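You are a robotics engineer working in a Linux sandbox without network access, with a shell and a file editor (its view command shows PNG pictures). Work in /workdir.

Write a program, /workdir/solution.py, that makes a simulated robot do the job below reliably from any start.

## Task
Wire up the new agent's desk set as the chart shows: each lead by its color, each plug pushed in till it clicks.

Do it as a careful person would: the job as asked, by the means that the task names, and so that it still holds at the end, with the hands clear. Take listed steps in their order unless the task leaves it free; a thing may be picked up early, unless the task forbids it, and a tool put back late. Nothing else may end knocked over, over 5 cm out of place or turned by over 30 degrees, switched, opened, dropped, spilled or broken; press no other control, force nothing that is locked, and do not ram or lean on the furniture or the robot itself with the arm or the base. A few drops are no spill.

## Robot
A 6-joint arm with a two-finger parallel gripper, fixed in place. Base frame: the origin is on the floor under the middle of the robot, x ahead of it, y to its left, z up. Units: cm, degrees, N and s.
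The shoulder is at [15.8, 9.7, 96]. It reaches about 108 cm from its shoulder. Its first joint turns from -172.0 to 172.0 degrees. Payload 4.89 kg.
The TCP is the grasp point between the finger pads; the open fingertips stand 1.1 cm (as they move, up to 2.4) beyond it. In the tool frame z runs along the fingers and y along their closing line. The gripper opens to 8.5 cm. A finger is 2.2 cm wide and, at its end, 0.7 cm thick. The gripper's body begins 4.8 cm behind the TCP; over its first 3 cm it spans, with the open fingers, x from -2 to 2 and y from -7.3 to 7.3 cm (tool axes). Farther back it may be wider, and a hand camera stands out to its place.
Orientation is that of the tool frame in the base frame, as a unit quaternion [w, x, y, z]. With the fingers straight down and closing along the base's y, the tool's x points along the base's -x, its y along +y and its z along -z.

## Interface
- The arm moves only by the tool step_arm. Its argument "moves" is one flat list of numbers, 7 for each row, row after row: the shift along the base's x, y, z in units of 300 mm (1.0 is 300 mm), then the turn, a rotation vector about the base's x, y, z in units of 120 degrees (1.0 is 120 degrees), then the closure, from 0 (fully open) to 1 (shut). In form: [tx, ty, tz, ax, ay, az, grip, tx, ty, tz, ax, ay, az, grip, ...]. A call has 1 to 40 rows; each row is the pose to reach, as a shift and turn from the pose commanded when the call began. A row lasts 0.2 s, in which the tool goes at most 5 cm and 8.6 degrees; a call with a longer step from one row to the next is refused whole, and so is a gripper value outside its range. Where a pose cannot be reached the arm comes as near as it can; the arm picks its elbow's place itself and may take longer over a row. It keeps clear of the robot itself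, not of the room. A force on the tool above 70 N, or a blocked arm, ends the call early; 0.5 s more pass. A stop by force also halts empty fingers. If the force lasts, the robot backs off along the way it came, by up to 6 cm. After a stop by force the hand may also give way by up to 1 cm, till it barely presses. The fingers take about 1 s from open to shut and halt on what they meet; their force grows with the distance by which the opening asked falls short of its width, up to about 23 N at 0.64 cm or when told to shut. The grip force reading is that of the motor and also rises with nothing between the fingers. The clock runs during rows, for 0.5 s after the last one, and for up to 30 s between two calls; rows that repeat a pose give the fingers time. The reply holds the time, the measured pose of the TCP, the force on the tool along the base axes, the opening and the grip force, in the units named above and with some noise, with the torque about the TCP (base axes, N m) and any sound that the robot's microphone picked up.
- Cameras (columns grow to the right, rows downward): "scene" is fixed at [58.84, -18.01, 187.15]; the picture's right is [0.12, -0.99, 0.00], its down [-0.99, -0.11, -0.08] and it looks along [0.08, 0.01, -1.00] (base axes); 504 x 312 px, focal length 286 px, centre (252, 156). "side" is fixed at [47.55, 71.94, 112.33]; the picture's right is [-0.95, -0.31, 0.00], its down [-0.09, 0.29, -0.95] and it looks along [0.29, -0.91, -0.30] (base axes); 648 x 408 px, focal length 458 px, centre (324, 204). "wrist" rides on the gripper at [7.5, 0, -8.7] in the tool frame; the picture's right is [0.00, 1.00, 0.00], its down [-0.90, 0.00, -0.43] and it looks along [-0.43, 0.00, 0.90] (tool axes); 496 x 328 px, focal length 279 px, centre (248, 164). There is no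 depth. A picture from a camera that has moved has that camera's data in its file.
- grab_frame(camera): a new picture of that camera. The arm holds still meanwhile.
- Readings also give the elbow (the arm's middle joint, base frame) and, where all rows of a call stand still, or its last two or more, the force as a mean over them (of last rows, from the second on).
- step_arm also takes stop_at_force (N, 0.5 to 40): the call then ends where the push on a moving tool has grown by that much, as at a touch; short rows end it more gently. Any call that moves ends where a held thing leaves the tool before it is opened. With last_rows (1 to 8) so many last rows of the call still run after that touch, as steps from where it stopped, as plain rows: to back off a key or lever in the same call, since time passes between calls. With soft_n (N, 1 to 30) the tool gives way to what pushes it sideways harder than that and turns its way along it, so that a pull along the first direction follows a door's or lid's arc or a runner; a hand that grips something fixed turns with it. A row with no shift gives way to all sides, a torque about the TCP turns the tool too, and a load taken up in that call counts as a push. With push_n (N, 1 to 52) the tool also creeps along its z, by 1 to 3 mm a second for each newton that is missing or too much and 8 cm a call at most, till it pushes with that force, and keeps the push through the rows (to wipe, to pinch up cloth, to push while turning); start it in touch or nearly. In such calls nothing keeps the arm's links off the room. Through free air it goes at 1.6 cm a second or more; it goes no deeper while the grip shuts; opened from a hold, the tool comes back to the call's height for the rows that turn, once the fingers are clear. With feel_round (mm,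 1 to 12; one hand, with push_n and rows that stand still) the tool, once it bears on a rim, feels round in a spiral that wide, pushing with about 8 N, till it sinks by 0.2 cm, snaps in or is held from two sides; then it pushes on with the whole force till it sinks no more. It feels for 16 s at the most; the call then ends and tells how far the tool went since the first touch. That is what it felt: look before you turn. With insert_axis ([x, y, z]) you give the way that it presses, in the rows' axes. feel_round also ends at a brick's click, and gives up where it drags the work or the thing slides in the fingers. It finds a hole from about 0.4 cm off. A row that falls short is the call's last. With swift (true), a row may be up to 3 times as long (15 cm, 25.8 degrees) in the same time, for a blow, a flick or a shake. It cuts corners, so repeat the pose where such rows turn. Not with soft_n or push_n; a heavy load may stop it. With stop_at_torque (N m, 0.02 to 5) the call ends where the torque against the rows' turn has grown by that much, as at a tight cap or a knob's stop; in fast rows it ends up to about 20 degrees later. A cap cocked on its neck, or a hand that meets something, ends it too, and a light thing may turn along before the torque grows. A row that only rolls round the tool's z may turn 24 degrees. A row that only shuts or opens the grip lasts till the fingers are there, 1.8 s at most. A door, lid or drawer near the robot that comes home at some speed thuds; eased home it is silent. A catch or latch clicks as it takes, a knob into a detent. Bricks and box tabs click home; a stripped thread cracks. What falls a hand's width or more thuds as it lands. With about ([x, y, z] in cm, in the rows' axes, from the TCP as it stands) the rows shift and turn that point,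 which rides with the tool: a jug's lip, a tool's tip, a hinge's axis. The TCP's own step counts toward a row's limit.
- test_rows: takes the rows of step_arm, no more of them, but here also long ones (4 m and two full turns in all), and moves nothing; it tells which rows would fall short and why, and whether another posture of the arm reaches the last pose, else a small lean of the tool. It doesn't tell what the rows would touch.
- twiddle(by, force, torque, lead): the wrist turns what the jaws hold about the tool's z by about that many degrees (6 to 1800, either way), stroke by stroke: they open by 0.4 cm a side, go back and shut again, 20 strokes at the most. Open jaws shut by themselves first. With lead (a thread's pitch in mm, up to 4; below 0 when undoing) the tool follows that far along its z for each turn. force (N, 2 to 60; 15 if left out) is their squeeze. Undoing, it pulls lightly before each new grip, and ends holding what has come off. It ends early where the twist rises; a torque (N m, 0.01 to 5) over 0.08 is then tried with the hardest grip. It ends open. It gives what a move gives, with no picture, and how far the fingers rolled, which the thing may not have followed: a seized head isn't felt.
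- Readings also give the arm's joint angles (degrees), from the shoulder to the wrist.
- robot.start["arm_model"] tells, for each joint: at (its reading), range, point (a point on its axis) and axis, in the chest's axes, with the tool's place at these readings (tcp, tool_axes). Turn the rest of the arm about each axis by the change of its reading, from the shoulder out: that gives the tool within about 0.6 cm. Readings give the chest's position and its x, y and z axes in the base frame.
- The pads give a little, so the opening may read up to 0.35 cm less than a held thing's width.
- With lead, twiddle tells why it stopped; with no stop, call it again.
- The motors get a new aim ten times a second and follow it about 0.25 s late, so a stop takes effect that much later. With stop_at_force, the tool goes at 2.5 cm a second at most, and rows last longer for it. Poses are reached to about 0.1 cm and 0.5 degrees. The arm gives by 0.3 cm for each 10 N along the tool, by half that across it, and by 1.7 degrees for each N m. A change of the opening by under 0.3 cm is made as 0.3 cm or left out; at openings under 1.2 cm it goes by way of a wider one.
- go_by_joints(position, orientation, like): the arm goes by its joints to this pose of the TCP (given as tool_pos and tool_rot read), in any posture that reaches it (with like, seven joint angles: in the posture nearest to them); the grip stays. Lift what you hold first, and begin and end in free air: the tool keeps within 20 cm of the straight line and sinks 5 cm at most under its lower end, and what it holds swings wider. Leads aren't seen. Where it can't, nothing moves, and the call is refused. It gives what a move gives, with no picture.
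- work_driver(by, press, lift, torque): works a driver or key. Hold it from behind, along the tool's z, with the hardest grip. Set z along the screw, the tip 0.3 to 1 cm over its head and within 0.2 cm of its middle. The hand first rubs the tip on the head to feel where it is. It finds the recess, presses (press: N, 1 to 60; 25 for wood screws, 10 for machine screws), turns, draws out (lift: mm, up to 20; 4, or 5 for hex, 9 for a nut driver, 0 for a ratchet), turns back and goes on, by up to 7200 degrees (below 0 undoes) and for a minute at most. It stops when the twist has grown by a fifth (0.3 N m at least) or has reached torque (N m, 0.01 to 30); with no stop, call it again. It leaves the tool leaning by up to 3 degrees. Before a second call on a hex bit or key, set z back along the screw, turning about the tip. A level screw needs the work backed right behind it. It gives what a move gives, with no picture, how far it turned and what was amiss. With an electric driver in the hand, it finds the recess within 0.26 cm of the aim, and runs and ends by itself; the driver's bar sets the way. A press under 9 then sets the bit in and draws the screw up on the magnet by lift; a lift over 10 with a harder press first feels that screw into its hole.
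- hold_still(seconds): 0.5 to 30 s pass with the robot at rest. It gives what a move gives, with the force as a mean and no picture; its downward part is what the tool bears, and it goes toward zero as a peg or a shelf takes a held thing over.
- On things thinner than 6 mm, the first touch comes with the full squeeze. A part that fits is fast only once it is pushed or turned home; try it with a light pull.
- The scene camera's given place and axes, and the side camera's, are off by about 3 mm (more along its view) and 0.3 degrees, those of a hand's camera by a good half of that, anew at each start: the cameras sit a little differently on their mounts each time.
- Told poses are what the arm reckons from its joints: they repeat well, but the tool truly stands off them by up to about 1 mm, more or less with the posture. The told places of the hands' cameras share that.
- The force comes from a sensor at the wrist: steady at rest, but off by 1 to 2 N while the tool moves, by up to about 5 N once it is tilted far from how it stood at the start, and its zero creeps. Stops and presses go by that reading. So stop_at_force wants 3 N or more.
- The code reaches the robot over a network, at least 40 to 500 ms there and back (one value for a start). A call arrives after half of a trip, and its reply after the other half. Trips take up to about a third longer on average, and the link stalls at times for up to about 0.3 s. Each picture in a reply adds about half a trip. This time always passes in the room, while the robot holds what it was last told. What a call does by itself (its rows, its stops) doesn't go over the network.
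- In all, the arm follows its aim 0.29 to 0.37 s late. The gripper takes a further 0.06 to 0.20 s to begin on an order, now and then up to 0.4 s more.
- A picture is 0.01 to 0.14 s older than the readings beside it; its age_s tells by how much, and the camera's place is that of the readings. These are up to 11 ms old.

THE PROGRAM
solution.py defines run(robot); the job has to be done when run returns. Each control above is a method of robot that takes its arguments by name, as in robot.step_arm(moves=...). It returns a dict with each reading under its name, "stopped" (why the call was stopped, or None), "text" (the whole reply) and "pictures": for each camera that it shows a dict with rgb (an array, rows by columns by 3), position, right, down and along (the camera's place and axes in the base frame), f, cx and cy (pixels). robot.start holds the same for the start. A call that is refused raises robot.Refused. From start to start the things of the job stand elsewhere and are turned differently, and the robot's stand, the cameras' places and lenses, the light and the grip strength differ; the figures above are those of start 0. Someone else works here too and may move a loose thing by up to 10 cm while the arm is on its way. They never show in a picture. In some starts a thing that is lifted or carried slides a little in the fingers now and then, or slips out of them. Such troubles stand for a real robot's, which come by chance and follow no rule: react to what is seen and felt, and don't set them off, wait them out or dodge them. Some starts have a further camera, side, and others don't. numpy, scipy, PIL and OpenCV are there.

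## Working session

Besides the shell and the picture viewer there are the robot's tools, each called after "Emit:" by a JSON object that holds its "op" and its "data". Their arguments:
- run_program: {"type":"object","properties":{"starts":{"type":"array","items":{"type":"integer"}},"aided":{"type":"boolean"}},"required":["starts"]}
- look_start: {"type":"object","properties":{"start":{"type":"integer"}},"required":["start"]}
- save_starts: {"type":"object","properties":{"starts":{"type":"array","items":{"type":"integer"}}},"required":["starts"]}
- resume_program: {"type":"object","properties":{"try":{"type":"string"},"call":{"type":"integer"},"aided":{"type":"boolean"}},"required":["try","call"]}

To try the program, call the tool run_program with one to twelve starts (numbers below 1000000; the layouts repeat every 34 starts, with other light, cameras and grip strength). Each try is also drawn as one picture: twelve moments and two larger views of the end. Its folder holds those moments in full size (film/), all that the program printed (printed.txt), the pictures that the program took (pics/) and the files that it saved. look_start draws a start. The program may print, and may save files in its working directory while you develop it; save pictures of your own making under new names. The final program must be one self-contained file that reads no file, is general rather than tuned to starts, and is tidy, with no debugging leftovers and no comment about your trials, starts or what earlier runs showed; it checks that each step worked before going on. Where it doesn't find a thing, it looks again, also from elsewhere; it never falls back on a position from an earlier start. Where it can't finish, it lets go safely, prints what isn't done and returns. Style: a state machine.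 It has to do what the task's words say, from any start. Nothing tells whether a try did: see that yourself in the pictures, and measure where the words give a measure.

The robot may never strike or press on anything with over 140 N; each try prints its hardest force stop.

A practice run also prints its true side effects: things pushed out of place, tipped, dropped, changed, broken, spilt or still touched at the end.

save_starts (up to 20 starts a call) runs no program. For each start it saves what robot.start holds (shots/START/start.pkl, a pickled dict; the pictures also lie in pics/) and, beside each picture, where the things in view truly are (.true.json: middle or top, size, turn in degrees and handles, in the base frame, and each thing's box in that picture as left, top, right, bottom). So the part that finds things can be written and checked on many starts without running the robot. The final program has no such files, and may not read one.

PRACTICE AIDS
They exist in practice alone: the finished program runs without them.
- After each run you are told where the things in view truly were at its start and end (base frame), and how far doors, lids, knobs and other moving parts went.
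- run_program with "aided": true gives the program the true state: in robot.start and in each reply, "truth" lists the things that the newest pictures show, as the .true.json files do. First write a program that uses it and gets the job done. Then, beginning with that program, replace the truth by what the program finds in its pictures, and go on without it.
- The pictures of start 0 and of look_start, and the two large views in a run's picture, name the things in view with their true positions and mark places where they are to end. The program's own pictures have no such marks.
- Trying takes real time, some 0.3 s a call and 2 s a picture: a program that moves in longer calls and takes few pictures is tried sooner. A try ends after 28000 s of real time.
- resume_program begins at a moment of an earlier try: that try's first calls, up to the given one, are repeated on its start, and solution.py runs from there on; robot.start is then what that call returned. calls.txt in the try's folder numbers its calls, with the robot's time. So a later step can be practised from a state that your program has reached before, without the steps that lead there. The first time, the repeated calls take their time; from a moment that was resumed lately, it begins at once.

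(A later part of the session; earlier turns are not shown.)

```bash
cd /workdir && cat src/e_job.py
```

```text
# ---------------------------------------------------------------- the job

Sighting = namedtuple("Sighting", "plug table")

FIRST_LOOKS = [Pose(44.0, -20.0, 110.0, 0.0, 28.0), Pose(36.0, -28.0, 114.0, -8.0, 28.0),
               Pose(44.0, -5.0, 114.0, -10.0, 25.0), Pose(44.0, -35.0, 114.0, 10.0, 25.0),
               Pose(44.0, 10.0, 114.0, 15.0, 25.0)]
CHART_LOOKS = [Pose(-22.0, 0.0, 32.0, 0.0, 52.0), Pose(-16.0, -5.0, 30.0, 0.0, 52.0),
               Pose(-20.0, 12.0, 32.0, -10.0, 50.0), Pose(-20.0, -15.0, 32.0, 10.0, 50.0),
               Pose(-28.0, 0.0, 36.0, 0.0, 48.0)]
PORT_LOOKS = [Pose(-10.0, y, 11.0, 0.0, 27.0) for y in (37.0, 22.0, 4.0, -14.0, -30.0)]
TABLE_LOOKS = [Pose(-19.0, y, 24.0) for y in (30.0, 2.0, -26.0)]
FURTHER_LOOKS = [Pose(-14.0, y, 16.0, yaw, 12.0)
                 for y, yaw in ((42.0, -25.0), (16.0, 25.0), (-12.0, -25.0), (-34.0, -15.0))]
PARKED = Pose(-24.0, 0.0, 30.0)
PORT_OFFSETS = [(0.0, 0.0), (0.0, -0.2), (0.0, 0.2), (0.18, 0.0), (-0.18, 0.0), (0.0, -0.4), (0.0, 0.4), (0.0, -0.6),
                (0.0, -0.8), (0.0, 0.6)]
LOOK_OPENING, ARM_STIFFNESS, SLIGHT_TILT = 4.0, 38.0, 2.5
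MOST_TRIES, MOST_PULLS, MOST_REGRIPS = 10, 2, 2


def best_sightings(sightings, wanted):
    """The best sighting of each plug, and no more of a colour than are wanted."""
    rated = {plug._replace(fit=plug.fit - 0.004 * abs(plug.y - table.view.position[1])): table
             for plug, table in sightings}
    plugs = distinct(rated)
    return [Sighting(plug, rated[plug]) for colour, count in wanted.items()
            for plug in [plug for plug in plugs if plug.colour == colour][:count]]


class Wiring:
    """The job as a state machine: each state is a method that returns the next one, or None at the end."""

    def __init__(self, robot):
        self.arm = Arm(robot)
        self.colours = {}  # the chart's colour for each port
        self.pitches = {}  # for each port, the least pitch of the hand at which the arm reaches it well
        self.plugged = {}  # for each port whose plug is in, how many sounds had been heard by then
        self.checked = set()
        self.tries, self.pulls = dict.fromkeys(HUES, 0), dict.fromkeys(HUES, 0)
        self.regrips = dict.fromkeys(PORTS, 0)
        self.loose, self.failed_grips, self.lead, self.hook = [], [], [], []
        self.plug = self.port = self.table = self.grip = self.seat = None
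        self.offsets, self.slide, self.free_force, self.sounds_before = [], 0.0, 0.0, 0
        self.caught, self.empty_surveys = False, 0

    def run(self):
        state = self.locate_set
        while state:
            try:
                state = state()
            except self.arm.robot.Refused as refusal:
                print(f"The robot refused a call: {refusal}")
                state = self.park if self.colours and state != self.park else self.report

    # ------------------------------------------------------------ helpers

    def ports_of(self, colour):
        return [port for port in PORTS if self.colours[port] == colour]

    def open_ports(self, colour):
        return [port for port in self.ports_of(colour) if port not in self.plugged]

    def hanging_loops(self):
        return [loop_between(self.ports_of(colour)) for colour in HUES if not self.open_ports(colour)]

    def others(self, plug):
        return [other for other, _ in self.loose
                if other.colour != plug.colour or np.linalg.norm(other.place - plug.place) > 2.0]

    def grips(self, plug, table, port):
        """The ways to take a plug, the best first; those like a failed one, or too flat for the port, come later."""
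        def cost(grip):
            alike = [old for old in self.failed_grips if old.on_cord == grip.on_cord
                     and np.linalg.norm(old.pose.position - grip.pose.position) < 1.5]
            return grip.cost + 4.0 * len(alike) + 3.5 * (not grip.on_cord and self.too_flat(grip, plug, port))

        grips = [grip._replace(cost=cost(grip)) for ways in (body_grips, cord_grips)
                 for grip in ways(plug, table, self.others(plug), self.plugged)]
        return sorted(grips, key=lambda grip: grip.cost)

    def too_flat(self, grip, plug, port):
        """Whether the hand would lean too little at the port, once the plug is held level."""
        return grip.pose.pitch - plug.tilt < self.pitches[port] - 2.0

    def is_caught(self, ends):
        """Whether a loose lead meets a plugged-in cord that is too far from its own ports to stay hooked on."""
        plugs = [plug for plug, _ in ends]
        middle = {colour: np.mean([port.y for port in self.ports_of(colour)]) for colour in HUES}
        far = [other for other in HUES
               if not self.open_ports(other) and abs(middle[other] - middle[plugs[0].colour]) > 23.0]
        return any(table.cords_meet(plugs, other) for _, table in ends for other in far)

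    def least_pitch(self, port):
        reached = (pitch for pitch in PITCHES if self.arm.reaches(pose_at_port(port, pitch).moved(ahead=2.0)))
        return next(reached, PITCHES[-1])

    def can_seat(self, grip):
        """Whether the arm could push the chosen plug home with this grip."""
        return self.arm.reaches(seating_pose(grip.pose, self.plug, self.port).moved(ahead=0.8))

    def near_look(self, plug):
        """A pose from which the camera sees a plug and its cord from near, from behind if there is room."""
        for share in (1.0, 0.5, 0.0):
            for pitch in PITCHES:
                pose = hand_over(Frame(plug.frame.origin, share * plug.yaw), CARRYING - 0.5, pitch, 0.5)
                if hand_is_clear(pose, LOOK_OPENING, self.plugged) and self.arm.reaches(pose):
                    return pose
        return self.within_reach(pose._replace(x=min(pose.x, -6.0)))

    def travel(self, goal, opening):
        """Go to a pose with the empty hand, by way of a height that clears the leads."""
        here = self.arm.pose
        path = [here._replace(x=min(here.x, -8.0), z=max(here.z, 10.0))] if here.z < 9.9 or here.x > -7.9 else []
        if abs(goal.yaw) > 30.0 or goal.z < 9.9:
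            path.append(goal._replace(x=min(goal.x, -8.0), z=max(goal.z, 10.0)))
        return self.arm.move(*path, goal, opening=opening)

    def within_reach(self, pose):
        """A pose for looking, drawn back from the devices till the arm reaches it."""
        for back in (0.0, 3.0, 6.0, 10.0):
            nearer = pose._replace(x=pose.x - back, y=pose.y - back * np.sign(pose.y), pitch=pose.pitch + back)
            if self.arm.reaches(nearer):
                break
        return nearer

    def lower(self, pose):
        """Bring the fingers down to a pose, the last part slowly and ready to stop at a touch."""
        if self.arm.move(pose.moved(up=1.3), hold=0, stop_at_force=5.0):
            self.arm.move(pose, step=0.2, stop_at_force=4.0)

    def lower_to_table(self, pose):
        """Bring the fingertips down till they skim the table; tells whether they got there."""
        self.lower(pose.moved(up=-0.5))
        if self.arm.pose.z - pose.z > 0.1:
            return False
        return self.arm.move(self.arm.pose.moved(up=0.12), hold=0)

    def holding(self):
        if self.grip.on_cord:
            return 0.12 < self.arm.width < CORD + 0.1
        return -0.16 < self.arm.width - self.port.kind.width < 0.08

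    def let_go(self):
        self.arm.set_opening(max(self.grip.opening, self.arm.width + 0.8))
        self.arm.move(self.arm.pose.moved(up=CARRYING), hold=0)

    def carry_to(self, goal):
        """Back what is held out from under any cord, lift it and take it to a pose, turning it clear of the devices."""
        here = self.arm.pose
        height = self.grip.pose.z + CARRYING
        backed = here.moved(ahead=-float(np.clip(self.plug.x - REARMOST, 0.0, 2.0)), up=0.7)
        path = [backed] if here.z < height - 4.0 and hand_is_clear(backed, 2.0, self.plugged) else [here]
        here, back = path[0], -7.0 - 4.0 * min(abs(here.yaw) / 60.0, 1.0)
        path += [here._replace(x=min(here.x, max(here.x - 1.0, back)), z=max(here.z, height - 2.0)),
                 here._replace(x=min(here.x, back), z=height), goal._replace(x=min(goal.x, -7.0), z=height)]
        self.checked.clear()
        return self.arm.move(*path, goal, stop_at_force=7.0) and self.holding()

    def clicked(self):
        """Whether the plug in hand has clicked, and not come free again since."""
        words = [sound.word for sound in self.arm.sounds[self.sounds_before:] if sound.word in ("snap", "click", "pop")]
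        return bool(words) and words[-1] != "pop"

    def in_hole(self):
        """Whether the held plug's tip is in a hole, which then resists a small step aside."""
        here = self.arm.pose
        followed = self.arm.move(here.moved(left=0.55), step=0.08, stop_at_force=4.0)
        self.arm.move(here, hold=0)
        return not followed

    def push(self):
        """The force with which the hand pushes the plug now."""
        if self.arm.reading["stopped"]:
            self.arm.rest()
        return self.free_force - self.arm.force[0]

    # ------------------------------------------------------------ states: finding the way about

    def locate_set(self):
        pictures = [self.arm.robot.start["pictures"]["wrist"]]
        for pose in FIRST_LOOKS:
            self.arm.move(pose, opening=FULL_OPENING)
            pictures.append(self.arm.picture())
            self.arm.mount = measure_mount([View(picture) for picture in pictures])
            score, desk = find_desk_set(View(pictures[-1], self.arm.mount))
            if score > 0.5:
                self.arm.frame = desk
                return self.read_chart
        print("The desk set was not found.")
        return self.report

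    def read_chart(self):
        for pose in CHART_LOOKS:
            self.arm.move(pose)
            wiring = read_chart(self.arm.view())
            if wiring:
                self.colours = dict(zip(PORTS, wiring))
                return self.sight_ports
        print("The chart could not be read.")
        return self.park

    def sight_ports(self):
        pictures = []
        for back in (0.0, 4.0):
            for pose in PORT_LOOKS:
                self.arm.move(self.within_reach(pose.moved(ahead=-back, up=back / 2)))
                pictures.append(self.arm.picture())
            desk, ports, error = refine_desk_set(pictures, self.arm.mount, self.arm.frame)
            if len(ports) >= 9 and error < 1.0:
                self.arm.frame = desk
                self.pitches = {port: self.least_pitch(port) for port in PORTS}
                return self.survey
        print("The ports could not be made out.")
        return self.park

    def survey(self):
        wanted = {colour: len(self.open_ports(colour)) for colour in HUES}
        if not any(wanted.values()):
            return self.check_ports
        likely = {min(TABLE_LOOKS, key=lambda pose: abs(pose.y - plug.y)) for plug, _ in self.loose} or TABLE_LOOKS
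        looks = sorted(TABLE_LOOKS, key=lambda pose: (pose not in likely, abs(pose.y - self.arm.pose.y)))
        sightings = []
        for number, pose in enumerate(looks + FURTHER_LOOKS, 1):
            self.travel(self.within_reach(pose), FULL_OPENING)
            table = TableView(self.arm.view(), self.arm.width, self.plugged)
            sightings += [Sighting(plug, table) for colour in HUES for port in self.open_ports(colour)[:1]
                          for plug in table.plugs(colour, port.kind)]
            self.loose = best_sightings(sightings, wanted)
            if number >= len(likely) and sum(plug.fit > 0.55 for plug, _ in self.loose) == sum(wanted.values()):
                break
        return self.choose

    def choose(self):
        """Finish the lead that is begun, else begin one that lies on top and whose cord will hang over few others."""
        leads = {colour: [seen for seen in self.loose if seen.plug.colour == colour] for colour in HUES}
        plugs = {colour: [plug for plug, _ in ends] for colour, ends in leads.items()}
        covered = {colour: any(crossings(*end, CORD_LENGTH / 2) for end in ends) for colour, ends in leads.items()}
        near = [colour for colour, pair in plugs.items()
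                if len(pair) == 2 and np.mean([plug.x for plug in pair]) > BEHIND_LOOPS]
        hooks = {colour: hook_path(leads[colour]) if self.pulls[colour] < MOST_PULLS else [] for colour in near}
        hanging, options = self.hanging_loops(), []
        for colour, ends in leads.items():
            if not ends or self.tries[colour] >= MOST_TRIES:
                continue
            begun = len(self.open_ports(colour)) == 1
            (plug, table), port = next_move(ends, self.open_ports(colour))
            caught = not begun and self.is_caught(ends)
            if caught:
                port = max(self.ports_of(colour), key=lambda port: abs(port.y - plug.y))
            grips = self.grips(plug, table, port)
            in_way = [other for other in near if other != colour and not (begun and covered[other])
                      and lies_in_loop(plugs[other], loop_between(self.ports_of(colour)))]
            if hooks.get(colour) and (covered[colour] or not grips or grips[0].on_cord
                                      or any(lies_in_loop(plugs[colour], loop) for loop in hanging)):
                in_way.insert(0, colour)
            to_pull = [other for other in in_way if hooks[other]]
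            if not grips and not to_pull:
                continue
            cost = (grips[0].cost if grips else 0.0) + 0.02 * abs(plug.y - self.arm.pose.y)
            cost += 0.5 * self.tries[colour] + 25.0 * max(self.tries[colour] - 3, 0)  # a stubborn lead gives way
            cost += -60.0 if begun else 20.0 * (len(ends) < 2) + covered[colour] * (5.0 if colour in to_pull else 25.0)
            cost += sum(trouble_of_pull(plugs[other], self.ports_of(other)) + 6.0 * (not hooks[other])
                        for other in in_way)
            options.append((cost, plug, port, caught, to_pull))
        if not options:
            self.empty_surveys += 1
            return self.survey if self.empty_surveys < 3 else self.check_ports
        _, self.plug, self.port, self.caught, to_pull = min(options, key=lambda option: option[0])
        if to_pull:
            self.lead, self.hook = leads[to_pull[0]], hooks[to_pull[0]]
            return self.make_room
        return self.inspect

    def make_room(self):
        """Draw a loose lead away from the devices, with the shut fingers as a hook in its loop."""
        self.pulls[self.lead[0].plug.colour] += 1
        path = [hand_over(frame, SKIMMING, 2.0) for frame in self.hook]
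        while path and not self.arm.reaches(path[-1]):
            path.pop()
        if not path or not way_down_is_clear(path[0], 0.0, self.plugged):
            return self.choose
        self.travel(path[0].moved(up=CARRYING), 0.0)
        if self.lower_to_table(path[0]):
            self.arm.move(*(pose._replace(z=self.arm.pose.z) for pose in path[1:]), stop_at_force=7.0)
        self.arm.move(self.arm.pose.moved(ahead=0.6, up=0.8), self.arm.pose.moved(ahead=0.6, up=CARRYING), hold=0)
        return self.survey

    # ------------------------------------------------------------ states: one plug

    def inspect(self):
        """Look at the chosen plug from near."""
        self.tries[self.plug.colour] += 1
        for _ in range(3):
            expected = self.plug
            self.travel(self.near_look(expected), LOOK_OPENING)
            self.table = TableView(self.arm.view(), self.arm.width, self.plugged)
            found = self.table.plugs(expected.colour, expected.kind)
            near = [plug for plug in found if np.linalg.norm(plug.place - expected.place) < 3.0]
            if not near:
                return self.survey
            self.plug = max(near, key=lambda plug: plug.fit - 0.1 * np.linalg.norm(plug.place - expected.place))
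            shift, twist = np.linalg.norm(self.plug.place - expected.place), abs(wrap(self.plug.yaw - expected.yaw))
            if shift < 1.2 and twist < 25.0:
                break
        return self.measure_tilt

    def measure_tilt(self):
        """Look at the plug from aside, as its cord may hold it tilted; the other side has to bear that out."""
        arm, behind, found = self.arm, self.arm.pose, []
        for pose in (behind.moved(left=9.0, up=1.0), behind.moved(left=-9.0, up=1.0)):
            if hand_is_clear(pose, LOOK_OPENING, self.plugged) and arm.reaches(pose):
                arm.move(behind.moved(up=1.0), pose)
                table = TableView(arm.view(), arm.width, self.plugged)
                if (seen := table.fit(self.plug)).fit > 0.6:
                    found.append(triangulate(Sighting(self.plug, self.table), Sighting(seen, table)))
                    if abs(found[-1].tilt) < SLIGHT_TILT:
                        break
        arm.move(behind, hold=0)
        plug = min(found, key=lambda plug: abs(plug.tilt), default=self.plug)
        if SLIGHT_TILT < abs(plug.tilt) < 30.0 and -0.15 < plug.lift < 1.2:
            self.plug = plug._replace(tilt=min(plug.tilt, PITCHES[-1] - self.pitches[self.port]))
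        return self.plan_grip

    def plan_grip(self):
        """Pick the best grip that the arm reaches, on the table and at the port."""
        for grip in self.grips(self.plug, self.table, self.port):
            to_lay_down = grip.on_cord or self.too_flat(grip, self.plug, self.port)
            if self.arm.reaches(grip.pose) and (to_lay_down or self.can_seat(grip)):
                self.grip = grip
                return self.grasp
        return self.survey

    def grasp(self):
        grip, arm = self.grip, self.arm
        arm.move(grip.pose.moved(up=4.0), opening=grip.opening)
        if grip.on_cord:
            down = self.lower_to_table(grip.pose)
        else:
            self.lower(grip.pose)
            down = arm.pose.z - fingertip_drop(grip.pose.pitch) < HIGH_GRIP + 0.15
        if down:
            height = arm.pose.z
            if not grip.on_cord:
                arm.set_opening(self.plug.kind.width - 0.2)  # lightly at first: the fingers ride up on a tilted plug
            if grip.on_cord or arm.width < self.plug.kind.width + 0.2:
                arm.set_opening(0.0)
            if self.holding() and arm.pose.z < height + 0.15:
                self.grip = grip._replace(pose=arm.pose)
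                if grip.on_cord:
                    return self.draw_out
                x, y, _ = arm.pose.moved(ahead=(self.plug.place - arm.pose[:2]) @ heading(arm.pose.yaw)[:2]).position
                self.plug = self.plug._replace(x=x, y=y, yaw=arm.pose.yaw)
                if self.too_flat(grip, self.plug, self.port):
                    return self.lay_down
                return self.unthread if self.caught else self.carry
        print(f"The grip on the {self.plug.colour} lead did not hold; trying anew.")
        self.failed_grips.append(grip)
        self.let_go()
        return self.survey

    def draw_out(self):
        """Draw a plug back by its cord, from under or beside whatever is in the way."""
        here = self.arm.pose
        inward = heading(here.yaw)[0]
        room = (self.plug.x - REARMOST if inward > 0.0 else -here.x - 10.0) / max(abs(inward), 0.1)
        way = max(crossings(self.plug, self.table, NEAR_PLUG), default=0.0) + 5.0
        came_free = self.arm.move(here.moved(ahead=-np.clip(room, 0.0, way), up=0.8), stop_at_force=5.0)
        if not self.holding():
            return self.recover
        return self.lay_down if came_free else self.put_back

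    def unthread(self):
        """Lift the lead till it hangs free of the other cords, and lay it out straight on the way to its port."""
        arm, side = self.arm, np.sign(self.port.y - self.plug.y)
        end = Pose(REARMOST - 1.0, self.port.y, self.grip.pose.z + CARRYING, 90.0 * side, self.grip.pose.pitch)
        tops = [end.moved(ahead=-CORD_LENGTH - 4.0, up=up) for up in (46.0, 42.0, 38.0, 34.0)]
        top = next((pose for pose in tops if arm.reaches(pose)), tops[-1])
        self.carry_to(arm.pose._replace(x=min(arm.pose.x, -12.0), z=end.z + 4.0))
        if self.holding() and arm.move(top, stop_at_force=5.0):
            arm.move(tops[-1], end, stop_at_force=5.0)
        return self.carry if self.holding() else self.recover

    def carry(self):
        """Take the plug before its port and see that it still sits in the fingers as it was taken."""
        self.seat = seating_pose(self.grip.pose, self.plug, self.port)
        lower = max(self.seat.pitch - PITCHES[1], 0.0) / 25.0  # a steep hand's camera sees the port over the plug
        arrived = self.carry_to(self.seat.moved(ahead=-self.plug.kind.tip - 0.8, up=-lower))
        if not self.holding():
            return self.recover
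        if not arrived and np.linalg.norm(self.arm.pose.position - self.grip.pose.position) < CARRYING + 3.0:
            return self.put_back
        view, here = self.arm.view(), self.arm.pose
        self.table = TableView(view, self.arm.width, self.plugged)
        middle = here.position + here.axes @ self.seat.axes.T @ (seated_middle(self.port) - self.seat.position)
        self.slide, left, _ = rear_offset(view, self.plug.colour, self.table.white, self.port.kind, middle, here.yaw)
        if not arrived or abs(self.slide) > 0.7:
            return self.lay_down
        self.seat = self.seat.moved(left=port_aside(view, self.port) - float(np.clip(left, -0.1, 0.1)))
        self.offsets, self.regrips[self.port] = list(PORT_OFFSETS), 0
        return self.find_hole

    def find_hole(self):
        """Enter the port gently; where the tip meets the rim, draw back and try a little aside."""
        arm = self.arm
        touch = self.seat.moved(ahead=SEATED_GAP - self.port.kind.tip)
        while self.offsets:
            start = touch.moved(-0.5 - max(self.slide, 0.0), *self.offsets.pop(0))
            for _ in range(3):
                if np.any(np.abs(arm.pose.position - start.position) > (0.15, 0.05, 0.06)):
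                    arm.move(start, stop_at_force=8.0)
            self.free_force, self.sounds_before = arm.force[0], len(arm.sounds)
            went_in = arm.move(arm.pose._replace(x=touch.x + 0.7), step=0.13, hold=2, stop_at_force=13.0)
            if not self.holding():
                return self.recover
            if went_in or self.clicked() or arm.pose.x - touch.x > 0.2:
                return self.press_home
            arm.move(arm.pose._replace(x=start.x), hold=0)
        return self.lay_down

    def press_home(self):
        """Push harder by steps till the plug clicks."""
        arm, was_home = self.arm, self.port in self.plugged
        for force in (17.0, 22.0) + (28.0, 33.0)[:0 if was_home else self.regrips[self.port]]:
            if self.clicked():
                break
            more = max(force - self.push(), 2.0)
            way = max(self.seat.x - arm.pose.x, 0.0) + more / ARM_STIFFNESS
            arm.move(arm.pose.moved(ahead=way), step=0.13, hold=2, stop_at_force=more + 2.0)
        if self.clicked() and self.push() < 8.0:  # in giving way, the hand may have drawn the plug back a little
            arm.move(arm.pose.moved(ahead=(24.0 - self.push()) / ARM_STIFFNESS), step=0.13, hold=2)
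        excess = self.push() - 4.0
        if excess > 1.0:
            arm.move(arm.pose.moved(ahead=-excess / ARM_STIFFNESS), hold=0)
        if self.clicked() or was_home:
            return self.release
        self.slide = arm.pose.x - self.seat.x
        went_deep = self.slide > 0.55 - self.port.kind.tip
        if went_deep and self.regrips[self.port] < MOST_REGRIPS and self.in_hole():
            return self.regrip
        arm.move(arm.pose._replace(x=self.seat.x - self.port.kind.tip - 0.5), step=0.15, stop_at_force=25.0)
        if not self.holding():
            return self.recover
        return self.lay_down if went_deep or self.regrips[self.port] else self.find_hole

    def regrip(self):
        """Take a plug anew where it stands in its port, squarely and by the whole of its sides."""
        print(f"The plug in the {self.port.name} port is not surely home; pressing it again.")
        arm, opening = self.arm, self.port.kind.width + 2.0
        self.regrips[self.port] += 1
        self.seat = pose_at_port(self.port, self.pitches[self.port])
        pose = self.seat.moved(ahead=float(np.clip(self.slide, -0.9, 0.0)))
        arm.set_opening(opening)
        arm.move(pose, step=0.5, stop_at_force=5.0)
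        self.free_force = arm.force[0]
        arm.set_opening(0.0)
        self.plug = plug_in(self.port, self.colours[self.port])
        self.grip = Grip(hand_over(self.plug.frame, LOW_GRIP, pose.pitch, -0.15), opening, False, 0.0)
        if self.holding():
            return self.press_home
        self.plugged.pop(self.port, None)
        return self.recover

    def release(self):
        self.plugged[self.port] = len(self.arm.sounds)
        self.arm.set_opening(self.port.kind.width + 1.1)
        self.arm.move(self.arm.pose.moved(ahead=-0.4, up=2.0), self.arm.pose.moved(ahead=-3.0, up=5.0), hold=0)
        self.loose = [seen for seen in self.loose if seen.plug in self.others(self.plug)]
        self.tries = dict.fromkeys(HUES, 0)
        return self.survey

    def lay_down(self):
        """Lay the held plug on a clear spot, pointing at the devices, to take it anew."""
        spot = clear_spot(self.arm.pose, self.plug.colour, self.table, self.port, self.others(self.plug), self.plugged,
                          self.hanging_loops())
        pose = carried_along(self.grip.pose, self.plug.frame, spot)
        if self.carry_to(pose.moved(up=3.0)):
            self.lower(pose.moved(up=0.05))
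        elif self.holding():
            self.lower(self.arm.pose._replace(z=pose.z + 0.05))
        self.let_go()
        return self.survey

    def put_back(self):
        """Another cord holds the lead: give way, lay it where it was taken, and take it another way."""
        print(f"The {self.plug.colour} lead is caught; putting it back.")
        taken = self.grip.pose.moved(up=0.15)
        self.arm.move(taken._replace(z=max(self.arm.pose.z, taken.z)), taken, step=0.5, stop_at_force=8.0)
        self.failed_grips.append(self.grip)
        self.let_go()
        return self.survey

    def recover(self):
        """The plug has left the fingers: open them and look for it."""
        print(f"The {self.plug.colour} lead has slipped out of the fingers; looking for it.")
        self.let_go()
        return self.survey

    # ------------------------------------------------------------ states: the end

    def check_ports(self):
        """Look at each plug from near, and press home again any that a cord may have tugged."""
        arm = self.arm
        while unchecked := [port for port in self.plugged if port not in self.checked]:
            self.port = port = min(unchecked, key=lambda port: abs(port.y - arm.pose.y))
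            pose = pose_at_port(port, self.pitches[port])
            arm.move(pose.moved(ahead=-0.5, up=2.2 + pose.pitch / 10.0), opening=LOOK_OPENING)
            view = arm.view()
            white = TableView(view, arm.width, self.plugged).white
            self.slide, left, fit = rear_offset(view, self.colours[port], white, port.kind, seated_middle(port))
            popped = any(word == "pop" and abs(y - port.y) < 30.0 for word, y in arm.sounds[self.plugged[port]:])
            askew = abs(left) > 0.1 + 0.05 * self.regrips[port]
            if (popped or askew or self.slide < -0.15 or fit < 0.8) and self.regrips[port] <= MOST_REGRIPS:
                self.sounds_before = len(arm.sounds)
                return self.regrip
            self.checked.add(port)
        return self.park

    def park(self):
        self.travel(PARKED, FULL_OPENING)
        return self.report

    def report(self):
        for port in PORTS:
            if port not in self.plugged:
                print(f"Not done: the {port.name} port has no plug in it.")
        if len(self.plugged) == len(PORTS):
            print("All twelve plugs have clicked home.")
        return None


def run(robot):
    Wiring(robot).run()
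```

```bash
cd /workdir && python -c "
import random
random.seed(14)
out=[]
for lay in [1,21,22,2,3,14,13,16,7,27,30,9]:
    while True:
        s=random.randrange(100000,999999)
        if s%34==lay: out.append(s);break
print(out)
"; ls tries 2>/dev/null | tail -3; ls | head -80
```

```text
[268873, 314351, 876304, 424560, 543663, 100382, 837943, 503250, 328651, 637051, 593738, 875951]
base.py
carry.pkl
carry_old.pkl
cl.py
colstat.py
dbg.py
ed.py
endv.py
final_016.py
final_031.py
geo.py
good_009.py
ir.py
lg.sh
mk.sh
mont.py
orv.py
ov.py
pics
pm.py
pp.py
prof.pkl
prof_020.pkl
prof_old.pkl
pv.py
pw.py
r2.py
r3.py
r4.py
raw.sh
reach.py
rs.py
runs
shots
sol.py
solution.py
src
src_008
src_009
src_010
src_013
src_015
src_018
src_026
src_027
src_030
src_033
start0
t1.py
t10.py
t11.py
t12.py
t13.py
t14.py
t15.py
t16.py
t17.py
t18.py
t19.py
t2.py
t20.py
t21.py
t3.py
t4.py
t5.py
t6.py
t7.py
t8.py
t9.py
up.py
v
```

Emit:
{"op": "run_program", "data": {"starts": [268873,314351,876304,424560,543663,100382,837943,503250,328651,637051,593738,875951]}}

```text
start 268873: the program ran to its end; ended at 818 s after 500 calls; force stops 0; side effects: none; picture: runs/035_start268873/film.png
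truly, at the start (base frame, cm): red lead middle [61.9, -6.4, 74.4]; red plug middle [73.1, -3.5, 74.6], turned -88.0 degrees; red plug middle [73.1, -9.4, 74.5], turned -91.0 degrees; green lead middle [62.0, -0.6, 74.4]; green plug middle [71.5, 6.1, 74.5], turned -70.0 degrees; green plug middle [73.6, 0.5, 74.5], turned -71.0 degrees; blue lead middle [49.0, -32.4, 74.4]; blue plug middle [58.4, -25.5, 74.6], turned -70.0 degrees; blue plug middle [60.5, -31.3, 74.8], turned -69.0 degrees; yellow lead middle [55.4, -22.3, 74.3]; yellow plug middle [63.4, -14.2, 74.6], turned -57.0 degrees; yellow plug middle [66.6, -19.2, 74.6], turned -57.0 degrees; purple lead middle [48.2, -62.0, 74.3]; purple plug middle [55.6, -53.4, 74.5], turned -56.0 degrees; purple plug middle [59.0, -58.4, 74.5], turned -56.0 degrees; orange lead middle [55.9, -34.3, 74.3]
truly, at the end (base frame, cm): red lead middle [64.3, 12.5, 75.8]; red plug middle [75.3, 16.5, 77.3], turned -90.0 degrees; red plug middle [75.3, 8.7, 77.3], turned -90.0 degrees; green lead middle [64.5, -1.6, 75.9]; green plug middle [75.3, -4.5, 77.3], turned 90.0 degrees; green plug middle [75.3, 3.3, 77.3], turned 90.0 degrees; blue lead middle [64.7, -17.9, 75.8]; blue plug middle [75.3, -10.5, 77.3], turned -90.0 degrees; blue plug middle [75.3, -25.5, 77.3], turned -90.0 degrees; yellow lead middle [65.0, -25.1, 75.7]; yellow plug middle [75.3, -16.5, 77.3], turned -90.0 degrees; yellow plug middle [75.3, -34.0, 77.3], turned -90.0 degrees; purple lead middle [64.6, -46.9, 75.7]; purple plug middle [75.1, -40.0, 77.3], turned -90.0 degrees; purple plug middle [75.1, -53.8, 77.3], turned -90.0 degrees; orange lead middle [64.8, -54.1, 75.8]
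All twelve plugs have clicked home.

start 314351: the program ran to its end; ended at 1456 s after 986 calls; force stops 0; side effects: none; picture: runs/035_start314351/film.png
truly, at the start (base frame, cm): red lead middle [61.6, 1.3, 74.4]; red plug middle [73.7, 3.8, 74.5], turned -92.0 degrees; red plug middle [71.9, -2.0, 74.5], turned -91.0 degrees; green lead middle [50.8, 8.8, 74.3]; green plug middle [62.4, 8.7, 74.5], turned -105.0 degrees; green plug middle [60.8, 3.0, 74.6], turned -108.0 degrees; blue lead middle [62.0, -19.8, 74.3]; blue plug middle [73.3, -22.5, 74.6], turned -119.0 degrees; blue plug middle [70.4, -27.8, 74.6], turned -119.0 degrees; yellow lead middle [57.1, -4.9, 74.4]; yellow plug middle [67.8, -5.8, 74.7], turned -115.0 degrees; yellow plug middle [67.3, -11.7, 74.6], turned -112.0 degrees; purple lead middle [60.6, -57.0, 74.3]; purple plug middle [68.1, -48.4, 74.5], turned -56.0 degrees; purple plug middle [71.4, -53.3, 74.5], turned -56.0 degrees; orange lead middle [54.8, -42.5, 74.3]
truly, at the end (base frame, cm): red lead middle [65.4, 16.9, 76.0]; red plug middle [75.3, 21.5, 77.3], turned -90.0 degrees; red plug middle [75.3, 13.7, 77.3], turned 90.0 degrees; green lead middle [64.3, 4.4, 75.7]; green plug middle [75.3, 8.3, 77.3], turned -90.0 degrees; green plug middle [75.3, 0.5, 77.3], turned -90.0 degrees; blue lead middle [64.7, -13.0, 75.7]; blue plug middle [75.3, -5.5, 77.3], turned -90.0 degrees; blue plug middle [75.3, -20.5, 77.3], turned -90.0 degrees; yellow lead middle [65.0, -19.9, 75.9]; yellow plug middle [75.3, -11.5, 77.3], turned -90.0 degrees; yellow plug middle [75.3, -29.0, 77.3], turned -90.0 degrees; purple lead middle [64.6, -41.9, 75.7]; purple plug middle [75.1, -35.0, 77.3],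 turned -90.0 degrees; purple plug middle [75.1, -48.8, 77.3], turned -90.0 degrees; orange lead middle [64.8, -49.1, 75.8]
The grip on the yellow lead did not hold; trying anew.
The grip on the yellow lead did not hold; trying anew.
The grip on the yellow lead did not hold; trying anew.
The grip on the yellow lead did not hold; trying anew.
The grip on the yellow lead did not hold; trying anew.
The grip on the yellow lead did not hold; trying anew.
The grip on the yellow lead did not hold; trying anew.
The grip on the yellow lead did not hold; trying anew.
The grip on the yellow lead did not hold; trying anew.
The grip on the red lead did not hold; trying anew.
The grip on the red lead did not hold; trying anew.
The grip on the red lead did not hold; trying anew.
The grip on the red lead did not hold; trying anew.
The grip on the red lead did not hold; trying anew.
The grip on the red lead did not hold; trying anew.
The grip on the red lead did not hold; trying anew.
The grip on the red lead did not hold; trying anew.
The grip on the red lead did not hold; trying anew.
The grip on the red lead did not hold; trying anew.
The plug in the computer LAN port is not surely home; pressing it again.
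The plug in the headset amp REC port is not surely home; pressing it again.
All twelve plugs have clicked home.

start 876304: the program ran to its end; ended at 1213 s after 675 calls; force stops 0; side effects: none; picture: runs/035_start876304/film.png
truly, at the start (base frame, cm): red lead middle [61.8, 0.0, 74.3]; red plug middle [71.5, 6.4, 74.5], turned -72.0 degrees; red plug middle [73.3, 0.7, 74.5], turned -72.0 degrees; green lead middle [49.2, 10.3, 74.3]; green plug middle [60.8, 9.2, 74.5], turned -110.0 degrees; green plug middle [58.7, 3.6, 74.6], turned -110.0 degrees; blue lead middle [54.6, -17.7, 74.5]; blue plug middle [66.0, -19.7, 74.7], turned -115.0 degrees; blue plug middle [63.5, -25.1, 74.6], turned -115.0 degrees; yellow lead middle [58.1, -12.4, 74.3]; yellow plug middle [68.0, -6.5, 74.6], turned -74.0 degrees; yellow plug middle [69.7, -12.3, 74.6], turned -74.0 degrees; purple lead middle [58.7, -57.6, 74.3]; purple plug middle [69.9, -55.9, 74.5], turned -97.0 degrees; purple plug middle [69.2, -61.9, 74.5], turned -97.0 degrees; orange lead middle [54.2, -36.2, 74.3]
truly, at the end (base frame, cm): red lead middle [64.3, 17.4, 75.8]; red plug middle [75.3, 21.5, 77.3], turned -90.0 degrees; red plug middle [75.3, 13.7, 77.3], turned -90.0 degrees; green lead middle [64.4, 3.5, 75.8]; green plug middle [75.3, 8.3, 77.3], turned -90.0 degrees; green plug middle [75.3, 0.5, 77.3], turned -90.0 degrees; blue lead middle [64.7, -12.9, 75.7]; blue plug middle [75.3, -5.5, 77.3], turned -90.0 degrees; blue plug middle [75.3, -20.5, 77.3], turned -90.0 degrees; yellow lead middle [64.9, -20.2, 75.8]; yellow plug middle [75.3, -11.5, 77.3], turned -90.0 degrees; yellow plug middle [75.3, -29.0, 77.3], turned -90.0 degrees; purple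 lead middle [64.6, -41.8, 75.7]; purple plug middle [75.1, -35.0, 77.3], turned -90.0 degrees; purple plug middle [75.1, -48.8, 77.3], turned -90.0 degrees; orange lead middle [64.8, -49.1, 75.9]
The purple lead has slipped out of the fingers; looking for it.
The yellow lead is caught; putting it back.
The plug in the phone NET port is not surely home; pressing it again.
The plug in the outlet DATA port is not surely home; pressing it again.
All twelve plugs have clicked home.

start 424560: the program ran to its end; ended at 1168 s after 620 calls; force stops 0; side effects: none; picture: runs/035_start424560/film.png
truly, at the start (base frame, cm): red lead middle [62.1, 2.9, 74.3]; red plug middle [73.7, 3.1, 74.5], turned -104.0 degrees; red plug middle [72.3, -2.7, 74.5], turned -104.0 degrees; green lead middle [63.2, 22.9, 74.3]; green plug middle [74.4, 20.0, 74.5], turned -119.0 degrees; green plug middle [71.5, 14.8, 74.5], turned -119.0 degrees; blue lead middle [54.9, -29.0, 74.3]; blue plug middle [65.1, -23.6, 74.7], turned -77.0 degrees; blue plug middle [66.5, -29.4, 74.6], turned -77.0 degrees; yellow lead middle [65.6, -23.9, 74.3]; yellow plug middle [72.9, -14.9, 74.6], turned -54.0 degrees; yellow plug middle [76.4, -19.7, 74.6], turned -54.0 degrees; purple lead middle [55.4, -58.6, 74.3]; purple plug middle [63.3, -50.5, 74.5], turned -60.0 degrees; purple plug middle [66.3, -55.7, 74.5], turned -60.0 degrees; orange lead middle [60.4, -36.9, 74.3]
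truly, at the end (base frame, cm): red lead middle [69.5, 13.9, 75.8]; red plug middle [80.3, 16.5, 77.3], turned -90.0 degrees; red plug middle [80.3, 8.7, 77.3], turned -90.0 degrees; green lead middle [69.3, -0.5, 75.8]; green plug middle [80.3, 3.3, 77.3], turned -90.0 degrees; green plug middle [80.4, -4.5, 77.3], turned -90.0 degrees; blue lead middle [69.8, -17.4, 75.8]; blue plug middle [80.3, -10.5, 77.3], turned -90.0 degrees; blue plug middle [80.3, -25.5, 77.3], turned -90.0 degrees; yellow lead middle [70.0, -25.2, 75.7]; yellow plug middle [80.3, -16.5, 77.3], turned -90.0 degrees; yellow plug middle [80.3, -34.0, 77.3], turned -90.0 degrees; purple lead middle [76.6, -42.8, 75.9]; purple plug middle [80.1, -53.8, 77.3], turned -90.0 degrees; purple plug middle [80.1, -40.0, 77.3], turned -90.0 degrees; orange lead middle [69.8, -54.1, 75.8]
The plug in the computer USB 1 port is not surely home; pressing it again.
The purple lead has slipped out of the fingers; looking for it.
The plug in the computer USB 1 port is not surely home; pressing it again.
The plug in the computer USB 1 port is not surely home; pressing it again.
The plug in the computer USB 1 port is not surely home; pressing it again.
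The plug in the computer USB 2 port is not surely home; pressing it again.
The plug in the reader USB port is not surely home; pressing it again.
All twelve plugs have clicked home.

start 543663: the program ran to its end; ended at 749 s after 468 calls; force stops 0; side effects: none; picture: runs/035_start543663/film.png
truly, at the start (base frame, cm): red lead middle [59.3, -19.0, 74.3]; red plug middle [70.3, -15.2, 74.5], turned -86.0 degrees; red plug middle [70.7, -21.2, 74.5], turned -86.0 degrees; green lead middle [61.6, 0.9, 74.3]; green plug middle [72.2, 5.5, 74.5], turned -82.0 degrees; green plug middle [73.1, -0.4, 74.5], turned -82.0 degrees; blue lead middle [57.0, -44.5, 74.3]; blue plug middle [66.9, -38.5, 74.6], turned -74.0 degrees; blue plug middle [68.6, -44.2, 74.6], turned -74.0 degrees; yellow lead middle [62.1, -30.4, 74.3]; yellow plug middle [73.4, -28.2, 74.6], turned -94.0 degrees; yellow plug middle [73.0, -34.2, 74.6], turned -94.0 degrees; purple lead middle [52.8, -69.7, 74.3]; purple plug middle [60.9, -61.7, 74.5], turned -61.0 degrees; purple plug middle [63.8, -66.9, 74.5], turned -61.0 degrees; orange lead middle [58.1, -53.7, 74.3]
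truly, at the end (base frame, cm): red lead middle [69.3, 2.7, 75.7]; red plug middle [80.3, 6.5, 77.3], turned -90.0 degrees; red plug middle [80.4, -1.3, 77.3], turned -90.0 degrees; green lead middle [69.3, -11.2, 75.8]; green plug middle [80.3, -6.7, 77.3], turned -90.0 degrees; green plug middle [80.3, -14.5, 77.3], turned -90.0 degrees; blue lead middle [69.7, -28.0, 75.7]; blue plug middle [80.3, -20.6, 77.3], turned -90.0 degrees; blue plug middle [80.3, -35.6, 77.3], turned -90.0 degrees; yellow lead middle [70.0, -35.3, 75.7]; yellow plug middle [80.3, -26.6, 77.3], turned -90.0 degrees; yellow plug middle [80.3, -44.0, 77.3], turned -90.0 degrees; purple lead middle [69.6, -56.9, 75.8]; purple plug middle [80.1, -50.1, 77.3], turned -90.0 degrees; purple plug middle [80.1, -63.9, 77.3], turned -90.0 degrees; orange lead middle [69.8, -64.1, 75.9]
All twelve plugs have clicked home.

start 100382: the program ran to its end; ended at 997 s after 614 calls; force stops 0; side effects: none; picture: runs/035_start100382/film.png
truly, at the start (base frame, cm): red lead middle [58.8, -5.8, 74.3]; red plug middle [68.3, 0.9, 74.5], turned -70.0 degrees; red plug middle [70.4, -4.7, 74.5], turned -70.0 degrees; green lead middle [47.1, 12.8, 74.3]; green plug middle [58.5, 10.9, 74.5], turned -115.0 degrees; green plug middle [56.0, 5.4, 74.5], turned -115.0 degrees; blue lead middle [60.3, -19.4, 74.4]; blue plug middle [70.3, -25.0, 74.7], turned -132.0 degrees; blue plug middle [66.5, -29.2, 74.7], turned -132.0 degrees; yellow lead middle [61.0, -21.3, 74.4]; yellow plug middle [69.7, -13.7, 74.7], turned -64.0 degrees; yellow plug middle [72.3, -19.1, 74.6], turned -65.0 degrees; purple lead middle [53.1, -61.6, 74.3]; purple plug middle [60.2, -52.7,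 74.5], turned -54.0 degrees; purple plug middle [63.7, -57.5, 74.5], turned -54.0 degrees; orange lead middle [56.8, -48.5, 74.3]
truly, at the end (base frame, cm): red lead middle [64.3, 12.7, 75.8]; red plug middle [75.3, 16.5, 77.3], turned -90.0 degrees; red plug middle [75.3, 8.7, 77.3], turned -90.0 degrees; green lead middle [64.4, -1.3, 75.8]; green plug middle [75.3, 3.3, 77.3], turned -90.0 degrees; green plug middle [75.3, -4.5, 77.3], turned -90.0 degrees; blue lead middle [66.2, -17.5, 76.0]; blue plug middle [75.3, -25.5, 77.3], turned -90.0 degrees; blue plug middle [75.3, -10.5, 77.3], turned -90.0 degrees; yellow lead middle [65.0, -25.3, 75.6]; yellow plug middle [75.3, -16.5, 77.2], turned -89.0 degrees; yellow plug middle [75.3, -34.0, 77.3], turned -90.0 degrees; purple lead middle [64.9, -46.2, 75.8]; purple plug middle [75.1, -40.0, 77.3], turned -90.0 degrees; purple plug middle [75.1, -53.8, 77.3], turned -90.0 degrees; orange lead middle [64.8, -54.1, 75.7]
All twelve plugs have clicked home.

start 837943: the program ran to its end; ended at 808 s after 491 calls; force stops 0; side effects: none; picture: runs/035_start837943/film.png
truly, at the start (base frame, cm): red lead middle [61.4, -1.7, 74.3]; red plug middle [70.8, 4.6, 74.5], turned -70.0 degrees; red plug middle [73.2, -0.9, 74.5], turned -75.0 degrees; green lead middle [66.6, 17.1, 74.3]; green plug middle [75.1, 24.9, 74.5], turned -63.0 degrees; green plug middle [77.9, 19.6, 74.5], turned -62.0 degrees; blue lead middle [64.4, -25.7, 74.5]; blue plug middle [75.6, -22.5, 74.6], turned -90.0 degrees; blue plug middle [75.5, -28.5, 74.6], turned -89.0 degrees; yellow lead middle [67.7, -13.3, 74.3]; yellow plug middle [79.6, -11.6, 74.6], turned -92.0 degrees; yellow plug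 middle [77.9, -16.5, 74.6], turned -91.0 degrees; purple lead middle [57.1, -45.3, 74.3]; purple plug middle [68.5, -45.5, 74.5], turned -107.0 degrees; purple plug middle [66.7, -51.3, 74.5], turned -107.0 degrees; orange lead middle [61.5, -33.2, 74.4]
truly, at the end (base frame, cm): red lead middle [74.3, 17.7, 75.8]; red plug middle [85.3, 21.5, 77.3], turned -90.0 degrees; red plug middle [85.3, 13.7, 77.3], turned -90.0 degrees; green lead middle [74.3, 4.3, 75.8]; green plug middle [85.3, 8.3, 77.3], turned -90.0 degrees; green plug middle [85.3, 0.5, 77.3], turned -90.0 degrees; blue lead middle [74.8, -13.2, 75.6]; blue plug middle [85.3, -5.5, 77.3], turned -90.0 degrees; blue plug middle [85.3, -20.5, 77.3], turned -90.0 degrees; yellow lead middle [75.0, -20.3, 75.7]; yellow plug middle [85.3, -11.5, 77.3], turned -90.0 degrees; yellow plug middle [85.3, -29.0, 77.3], turned -90.0 degrees; purple lead middle [74.9, -41.2, 75.8]; purple plug middle [85.1, -35.0, 77.3], turned -90.0 degrees; purple plug middle [85.1, -48.8, 77.3], turned -90.0 degrees; orange lead middle [74.8, -49.1, 75.6]
All twelve plugs have clicked home.

start 503250: the program ran to its end; ended at 945 s after 498 calls; force stops 0; side effects: none; picture: runs/035_start503250/film.png
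truly, at the start (base frame, cm): red lead middle [60.9, 2.1, 74.3]; red plug middle [72.0, 6.2, 74.5], turned -79.0 degrees; red plug middle [72.0, -0.1, 74.5], turned -86.0 degrees; green lead middle [65.3, 11.5, 74.3]; green plug middle [75.8, 16.4, 74.5], turned -80.0 degrees; green plug middle [76.9, 10.5, 74.5], turned -80.0 degrees; blue lead middle [64.8, -18.9, 74.3]; blue plug middle [76.2, -20.9, 74.6], turned -115.0 degrees; blue plug middle [73.6, -26.4, 74.6], turned -115.0 degrees; yellow lead middle [66.7, -8.3, 74.3]; yellow plug middle [78.3, -7.8, 74.6], turned -99.0 degrees; yellow plug middle [76.9, -13.7, 74.6], turned -103.0 degrees; purple lead middle [67.2, -48.7, 74.3]; purple plug middle [78.8, -47.7, 74.5], turned -99.0 degrees; purple plug middle [77.0, -53.6, 74.5], turned -98.0 degrees; orange lead middle [63.9, -44.0, 74.4]
truly, at the end (base frame, cm): red lead middle [69.3, 17.6, 75.8]; red plug middle [80.4, 21.5, 77.3], turned -90.0 degrees; red plug middle [80.3, 13.7, 77.3], turned -90.0 degrees; green lead middle [69.4, 3.5, 75.7]; green plug middle [80.3, 8.3, 77.3], turned -90.0 degrees; green plug middle [80.3, 0.5, 77.3], turned -90.0 degrees; blue lead middle [69.7, -13.0, 75.7]; blue plug middle [80.3, -5.5, 77.3], turned -90.0 degrees; blue plug middle [80.3, -20.5, 77.3], turned -90.0 degrees; yellow lead middle [70.0, -20.3, 75.7]; yellow plug middle [80.3, -11.5, 77.3], turned -90.0 degrees; yellow plug middle [80.3, -29.0, 77.3], turned -90.0 degrees; purple lead middle [70.1, -44.0, 76.0]; purple plug middle [80.1, -35.0, 77.3], turned -90.0 degrees; purple plug middle [80.1, -48.8, 77.3], turned -90.0 degrees; orange lead middle [69.9, -48.0, 75.9]
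The plug in the phone NET port is not surely home; pressing it again.
The plug in the phone NET port is not surely home; pressing it again.
All twelve plugs have clicked home.

start 328651: the program ran to its end; ended at 820 s after 462 calls; force stops 0; side effects: none; picture: runs/035_start328651/film.png
truly, at the start (base frame, cm): red lead middle [45.3, -0.6, 74.3]; red plug middle [56.9, -0.3, 74.5], turned -104.0 degrees; red plug middle [55.5, -6.2, 74.5], turned -104.0 degrees; green lead middle [49.9, 17.9, 74.3]; green plug middle [57.9, 26.3, 74.5], turned -58.0 degrees; green plug middle [61.0, 21.2, 74.5], turned -58.0 degrees; blue lead middle [55.1, -14.8, 74.3]; blue plug middle [65.9, -18.7, 74.6], turned -125.0 degrees; blue plug middle [62.5, -23.7, 74.6], turned -125.0 degrees; yellow lead middle [54.0, -9.1, 74.7]; yellow plug middle [64.5, -5.1, 74.6], turned -82.0 degrees; yellow plug middle [65.4, -11.0, 74.6], turned -82.0 degrees; purple lead middle [51.4, -50.2, 74.3]; purple plug middle [60.2, -43.0, 74.5], turned -66.0 degrees; purple plug middle [62.6, -48.4, 74.5], turned -66.0 degrees; orange lead middle [56.0, -30.2, 74.3]
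truly, at the end (base frame, cm): red lead middle [59.3, 22.7, 75.8]; red plug middle [70.4, 26.5, 77.3], turned -90.0 degrees; red plug middle [70.3, 18.7, 77.3], turned -90.0 degrees; green lead middle [59.3, 9.5, 75.8]; green plug middle [70.3, 13.3, 77.3], turned -90.0 degrees; green plug middle [70.3, 5.5, 77.3], turned -90.0 degrees; blue lead middle [59.7, -7.9, 75.8]; blue plug middle [70.3, -0.5, 77.3], turned -90.0 degrees; blue plug middle [70.3, -15.5, 77.3], turned -90.0 degrees; yellow lead middle [60.0, -14.9, 75.7]; yellow plug middle [70.3, -6.5, 77.3], turned -90.0 degrees; yellow plug middle [70.3, -24.0, 77.3], turned -90.0 degrees; purple lead middle [59.6, -36.9, 75.8]; purple plug middle [70.1, -30.0, 77.3], turned -90.0 degrees; purple plug middle [70.1, -43.8, 77.3], turned -90.0 degrees; orange lead middle [59.8, -44.1, 75.7]
All twelve plugs have clicked home.

start 637051: the program ran to its end; ended at 791 s after 458 calls; force stops 0; side effects: none; picture: runs/035_start637051/film.png
truly, at the start (base frame, cm): red lead middle [53.8, 9.0, 74.3]; red plug middle [65.0, 11.8, 74.5], turned -91.0 degrees; red plug middle [64.9, 5.8, 74.5], turned -91.0 degrees; green lead middle [51.6, 26.2, 74.3]; green plug middle [63.1, 27.3, 74.5], turned -100.0 degrees; green plug middle [62.1, 21.3, 74.5], turned -100.0 degrees; blue lead middle [59.9, -16.2, 74.5]; blue plug middle [71.2, -13.5, 74.6], turned -91.0 degrees; blue plug middle [70.9, -19.5, 74.7], turned -91.0 degrees; yellow lead middle [54.9, 0.3, 74.3]; yellow plug middle [66.4, -1.0, 74.6], turned -112.0 degrees; yellow plug middle [64.2, -6.6, 74.6], turned -112.0 degrees; purple lead middle [54.7, -48.2, 74.3]; purple plug middle [63.9, -41.5, 74.5], turned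 -69.0 degrees; purple plug middle [66.0, -47.1, 74.5], turned -69.0 degrees; orange lead middle [60.4, -22.6, 74.3]
truly, at the end (base frame, cm): red lead middle [64.3, 22.7, 75.8]; red plug middle [75.3, 26.5, 77.3], turned -90.0 degrees; red plug middle [75.3, 18.7, 77.3], turned -90.0 degrees; green lead middle [64.3, 9.3, 75.8]; green plug middle [75.3, 13.3, 77.3], turned -90.0 degrees; green plug middle [75.3, 5.5, 77.3], turned -90.0 degrees; blue lead middle [64.7, -8.0, 75.7]; blue plug middle [75.3, -0.5, 77.3], turned -90.0 degrees; blue plug middle [75.3, -15.5, 77.3], turned -90.0 degrees; yellow lead middle [65.0, -15.3, 75.8]; yellow plug middle [75.3, -6.5, 77.3], turned -90.0 degrees; yellow plug middle [75.3, -24.0, 77.3], turned -90.0 degrees; purple lead middle [64.6, -36.9, 75.8]; purple plug middle [75.1, -30.0, 77.3], turned -90.0 degrees; purple plug middle [75.1, -43.8, 77.3], turned -90.0 degrees; orange lead middle [64.8, -44.1, 75.7]
All twelve plugs have clicked home.

start 593738: the program ran to its end; ended at 803 s after 514 calls; force stops 0; side effects: none; picture: runs/035_start593738/film.png
truly, at the start (base frame, cm): red lead middle [60.2, -1.4, 74.3]; red plug middle [71.8, -1.3, 74.5], turned -104.0 degrees; red plug middle [70.3, -7.1, 74.5], turned -104.0 degrees; green lead middle [60.9, 11.8, 74.3]; green plug middle [70.9, 17.7, 74.5], turned -75.0 degrees; green plug middle [72.5, 11.9, 74.5], turned -75.0 degrees; blue lead middle [50.9, -22.3, 74.4]; blue plug middle [62.5, -22.7, 74.6], turned -107.0 degrees; blue plug middle [60.6, -28.5, 74.7], turned -107.0 degrees; yellow lead middle [61.4, -19.4, 74.3]; yellow plug middle [70.1, -16.7, 74.6], turned -60.0 degrees; yellow plug middle [73.1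, -21.9, 74.6], turned -60.0 degrees; purple lead middle [57.7, -46.3, 74.3]; purple plug middle [69.0, -46.9, 74.5], turned -109.0 degrees; purple plug middle [67.1, -52.6, 74.5], turned -109.0 degrees; orange lead middle [56.6, -31.4, 74.3]
truly, at the end (base frame, cm): red lead middle [64.3, 17.7, 75.8]; red plug middle [75.3, 21.5, 77.3], turned -90.0 degrees; red plug middle [75.3, 13.7, 77.3], turned -90.0 degrees; green lead middle [64.4, 3.7, 75.8]; green plug middle [75.3, 8.3, 77.3], turned -90.0 degrees; green plug middle [75.3, 0.5, 77.3], turned -90.0 degrees; blue lead middle [64.7, -12.9, 75.7]; blue plug middle [75.3, -5.5, 77.3], turned -90.0 degrees; blue plug middle [75.3, -20.5, 77.3], turned -90.0 degrees; yellow lead middle [65.6, -18.3, 75.7]; yellow plug middle [75.3, -11.5, 77.3], turned -90.0 degrees; yellow plug middle [75.3, -29.0, 77.3], turned -90.0 degrees; purple lead middle [64.8, -41.3, 75.8]; purple plug middle [75.1, -35.0, 77.3], turned -90.0 degrees; purple plug middle [75.1, -48.8, 77.3], turned -90.0 degrees; orange lead middle [64.8, -49.1, 75.7]
All twelve plugs have clicked home.

start 875951: the program ran to its end; ended at 1178 s after 623 calls; force stops 0; side effects: none; picture: runs/035_start875951/film.png
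truly, at the start (base frame, cm): red lead middle [57.2, -11.1, 74.3]; red plug middle [67.3, -5.3, 74.5], turned -75.0 degrees; red plug middle [68.9, -11.0, 74.5], turned -75.0 degrees; green lead middle [53.5, 5.5, 74.3]; green plug middle [64.8, 8.2, 74.5], turned -91.0 degrees; green plug middle [64.6, 2.2, 74.5], turned -91.0 degrees; blue lead middle [57.8, -41.1, 74.3]; blue plug middle [65.9, -32.9, 74.6], turned -60.0 degrees; blue plug middle [69.0, -38.0, 74.6], turned -60.0 degrees; yellow lead middle [55.7, -23.1, 74.3]; yellow plug middle [67.1, -21.4, 74.6], turned -97.0 degrees; yellow plug middle [66.4, -27.4, 74.6], turned -97.0 degrees; purple lead middle [59.4, -70.9, 74.3]; purple plug middle [68.9, -64.7, 74.5], turned -73.0 degrees; purple plug middle [70.7, -70.5, 74.5], turned -73.0 degrees; orange lead middle [56.7, -54.3, 74.3]
truly, at the end (base frame, cm): red lead middle [64.3, 7.4, 75.8]; red plug middle [75.4, 11.5, 77.3], turned -90.0 degrees; red plug middle [75.3, 3.7, 77.3], turned -90.0 degrees; green lead middle [64.3, -6.2, 75.8]; green plug middle [75.3, -1.7, 77.3], turned -90.0 degrees; green plug middle [75.3, -9.5, 77.3], turned -90.0 degrees; blue lead middle [64.7, -22.9, 75.7]; blue plug middle [75.3, -15.5, 77.3], turned -90.0 degrees; blue plug middle [75.3, -30.5, 77.3], turned -90.0 degrees; yellow lead middle [65.5, -30.1, 75.9]; yellow plug middle [75.3, -21.5, 77.3], turned -90.0 degrees; yellow plug middle [75.3, -39.1, 77.3], turned -90.0 degrees; purple lead middle [64.6, -52.0, 75.8]; purple plug middle [75.1, -45.0, 77.3], turned -90.0 degrees; purple plug middle [75.1, -58.9, 77.3], turned -90.0 degrees; orange lead middle [64.8, -59.3, 75.9]
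The plug in the computer LAN port is not surely home; pressing it again.
All twelve plugs have clicked home.
```

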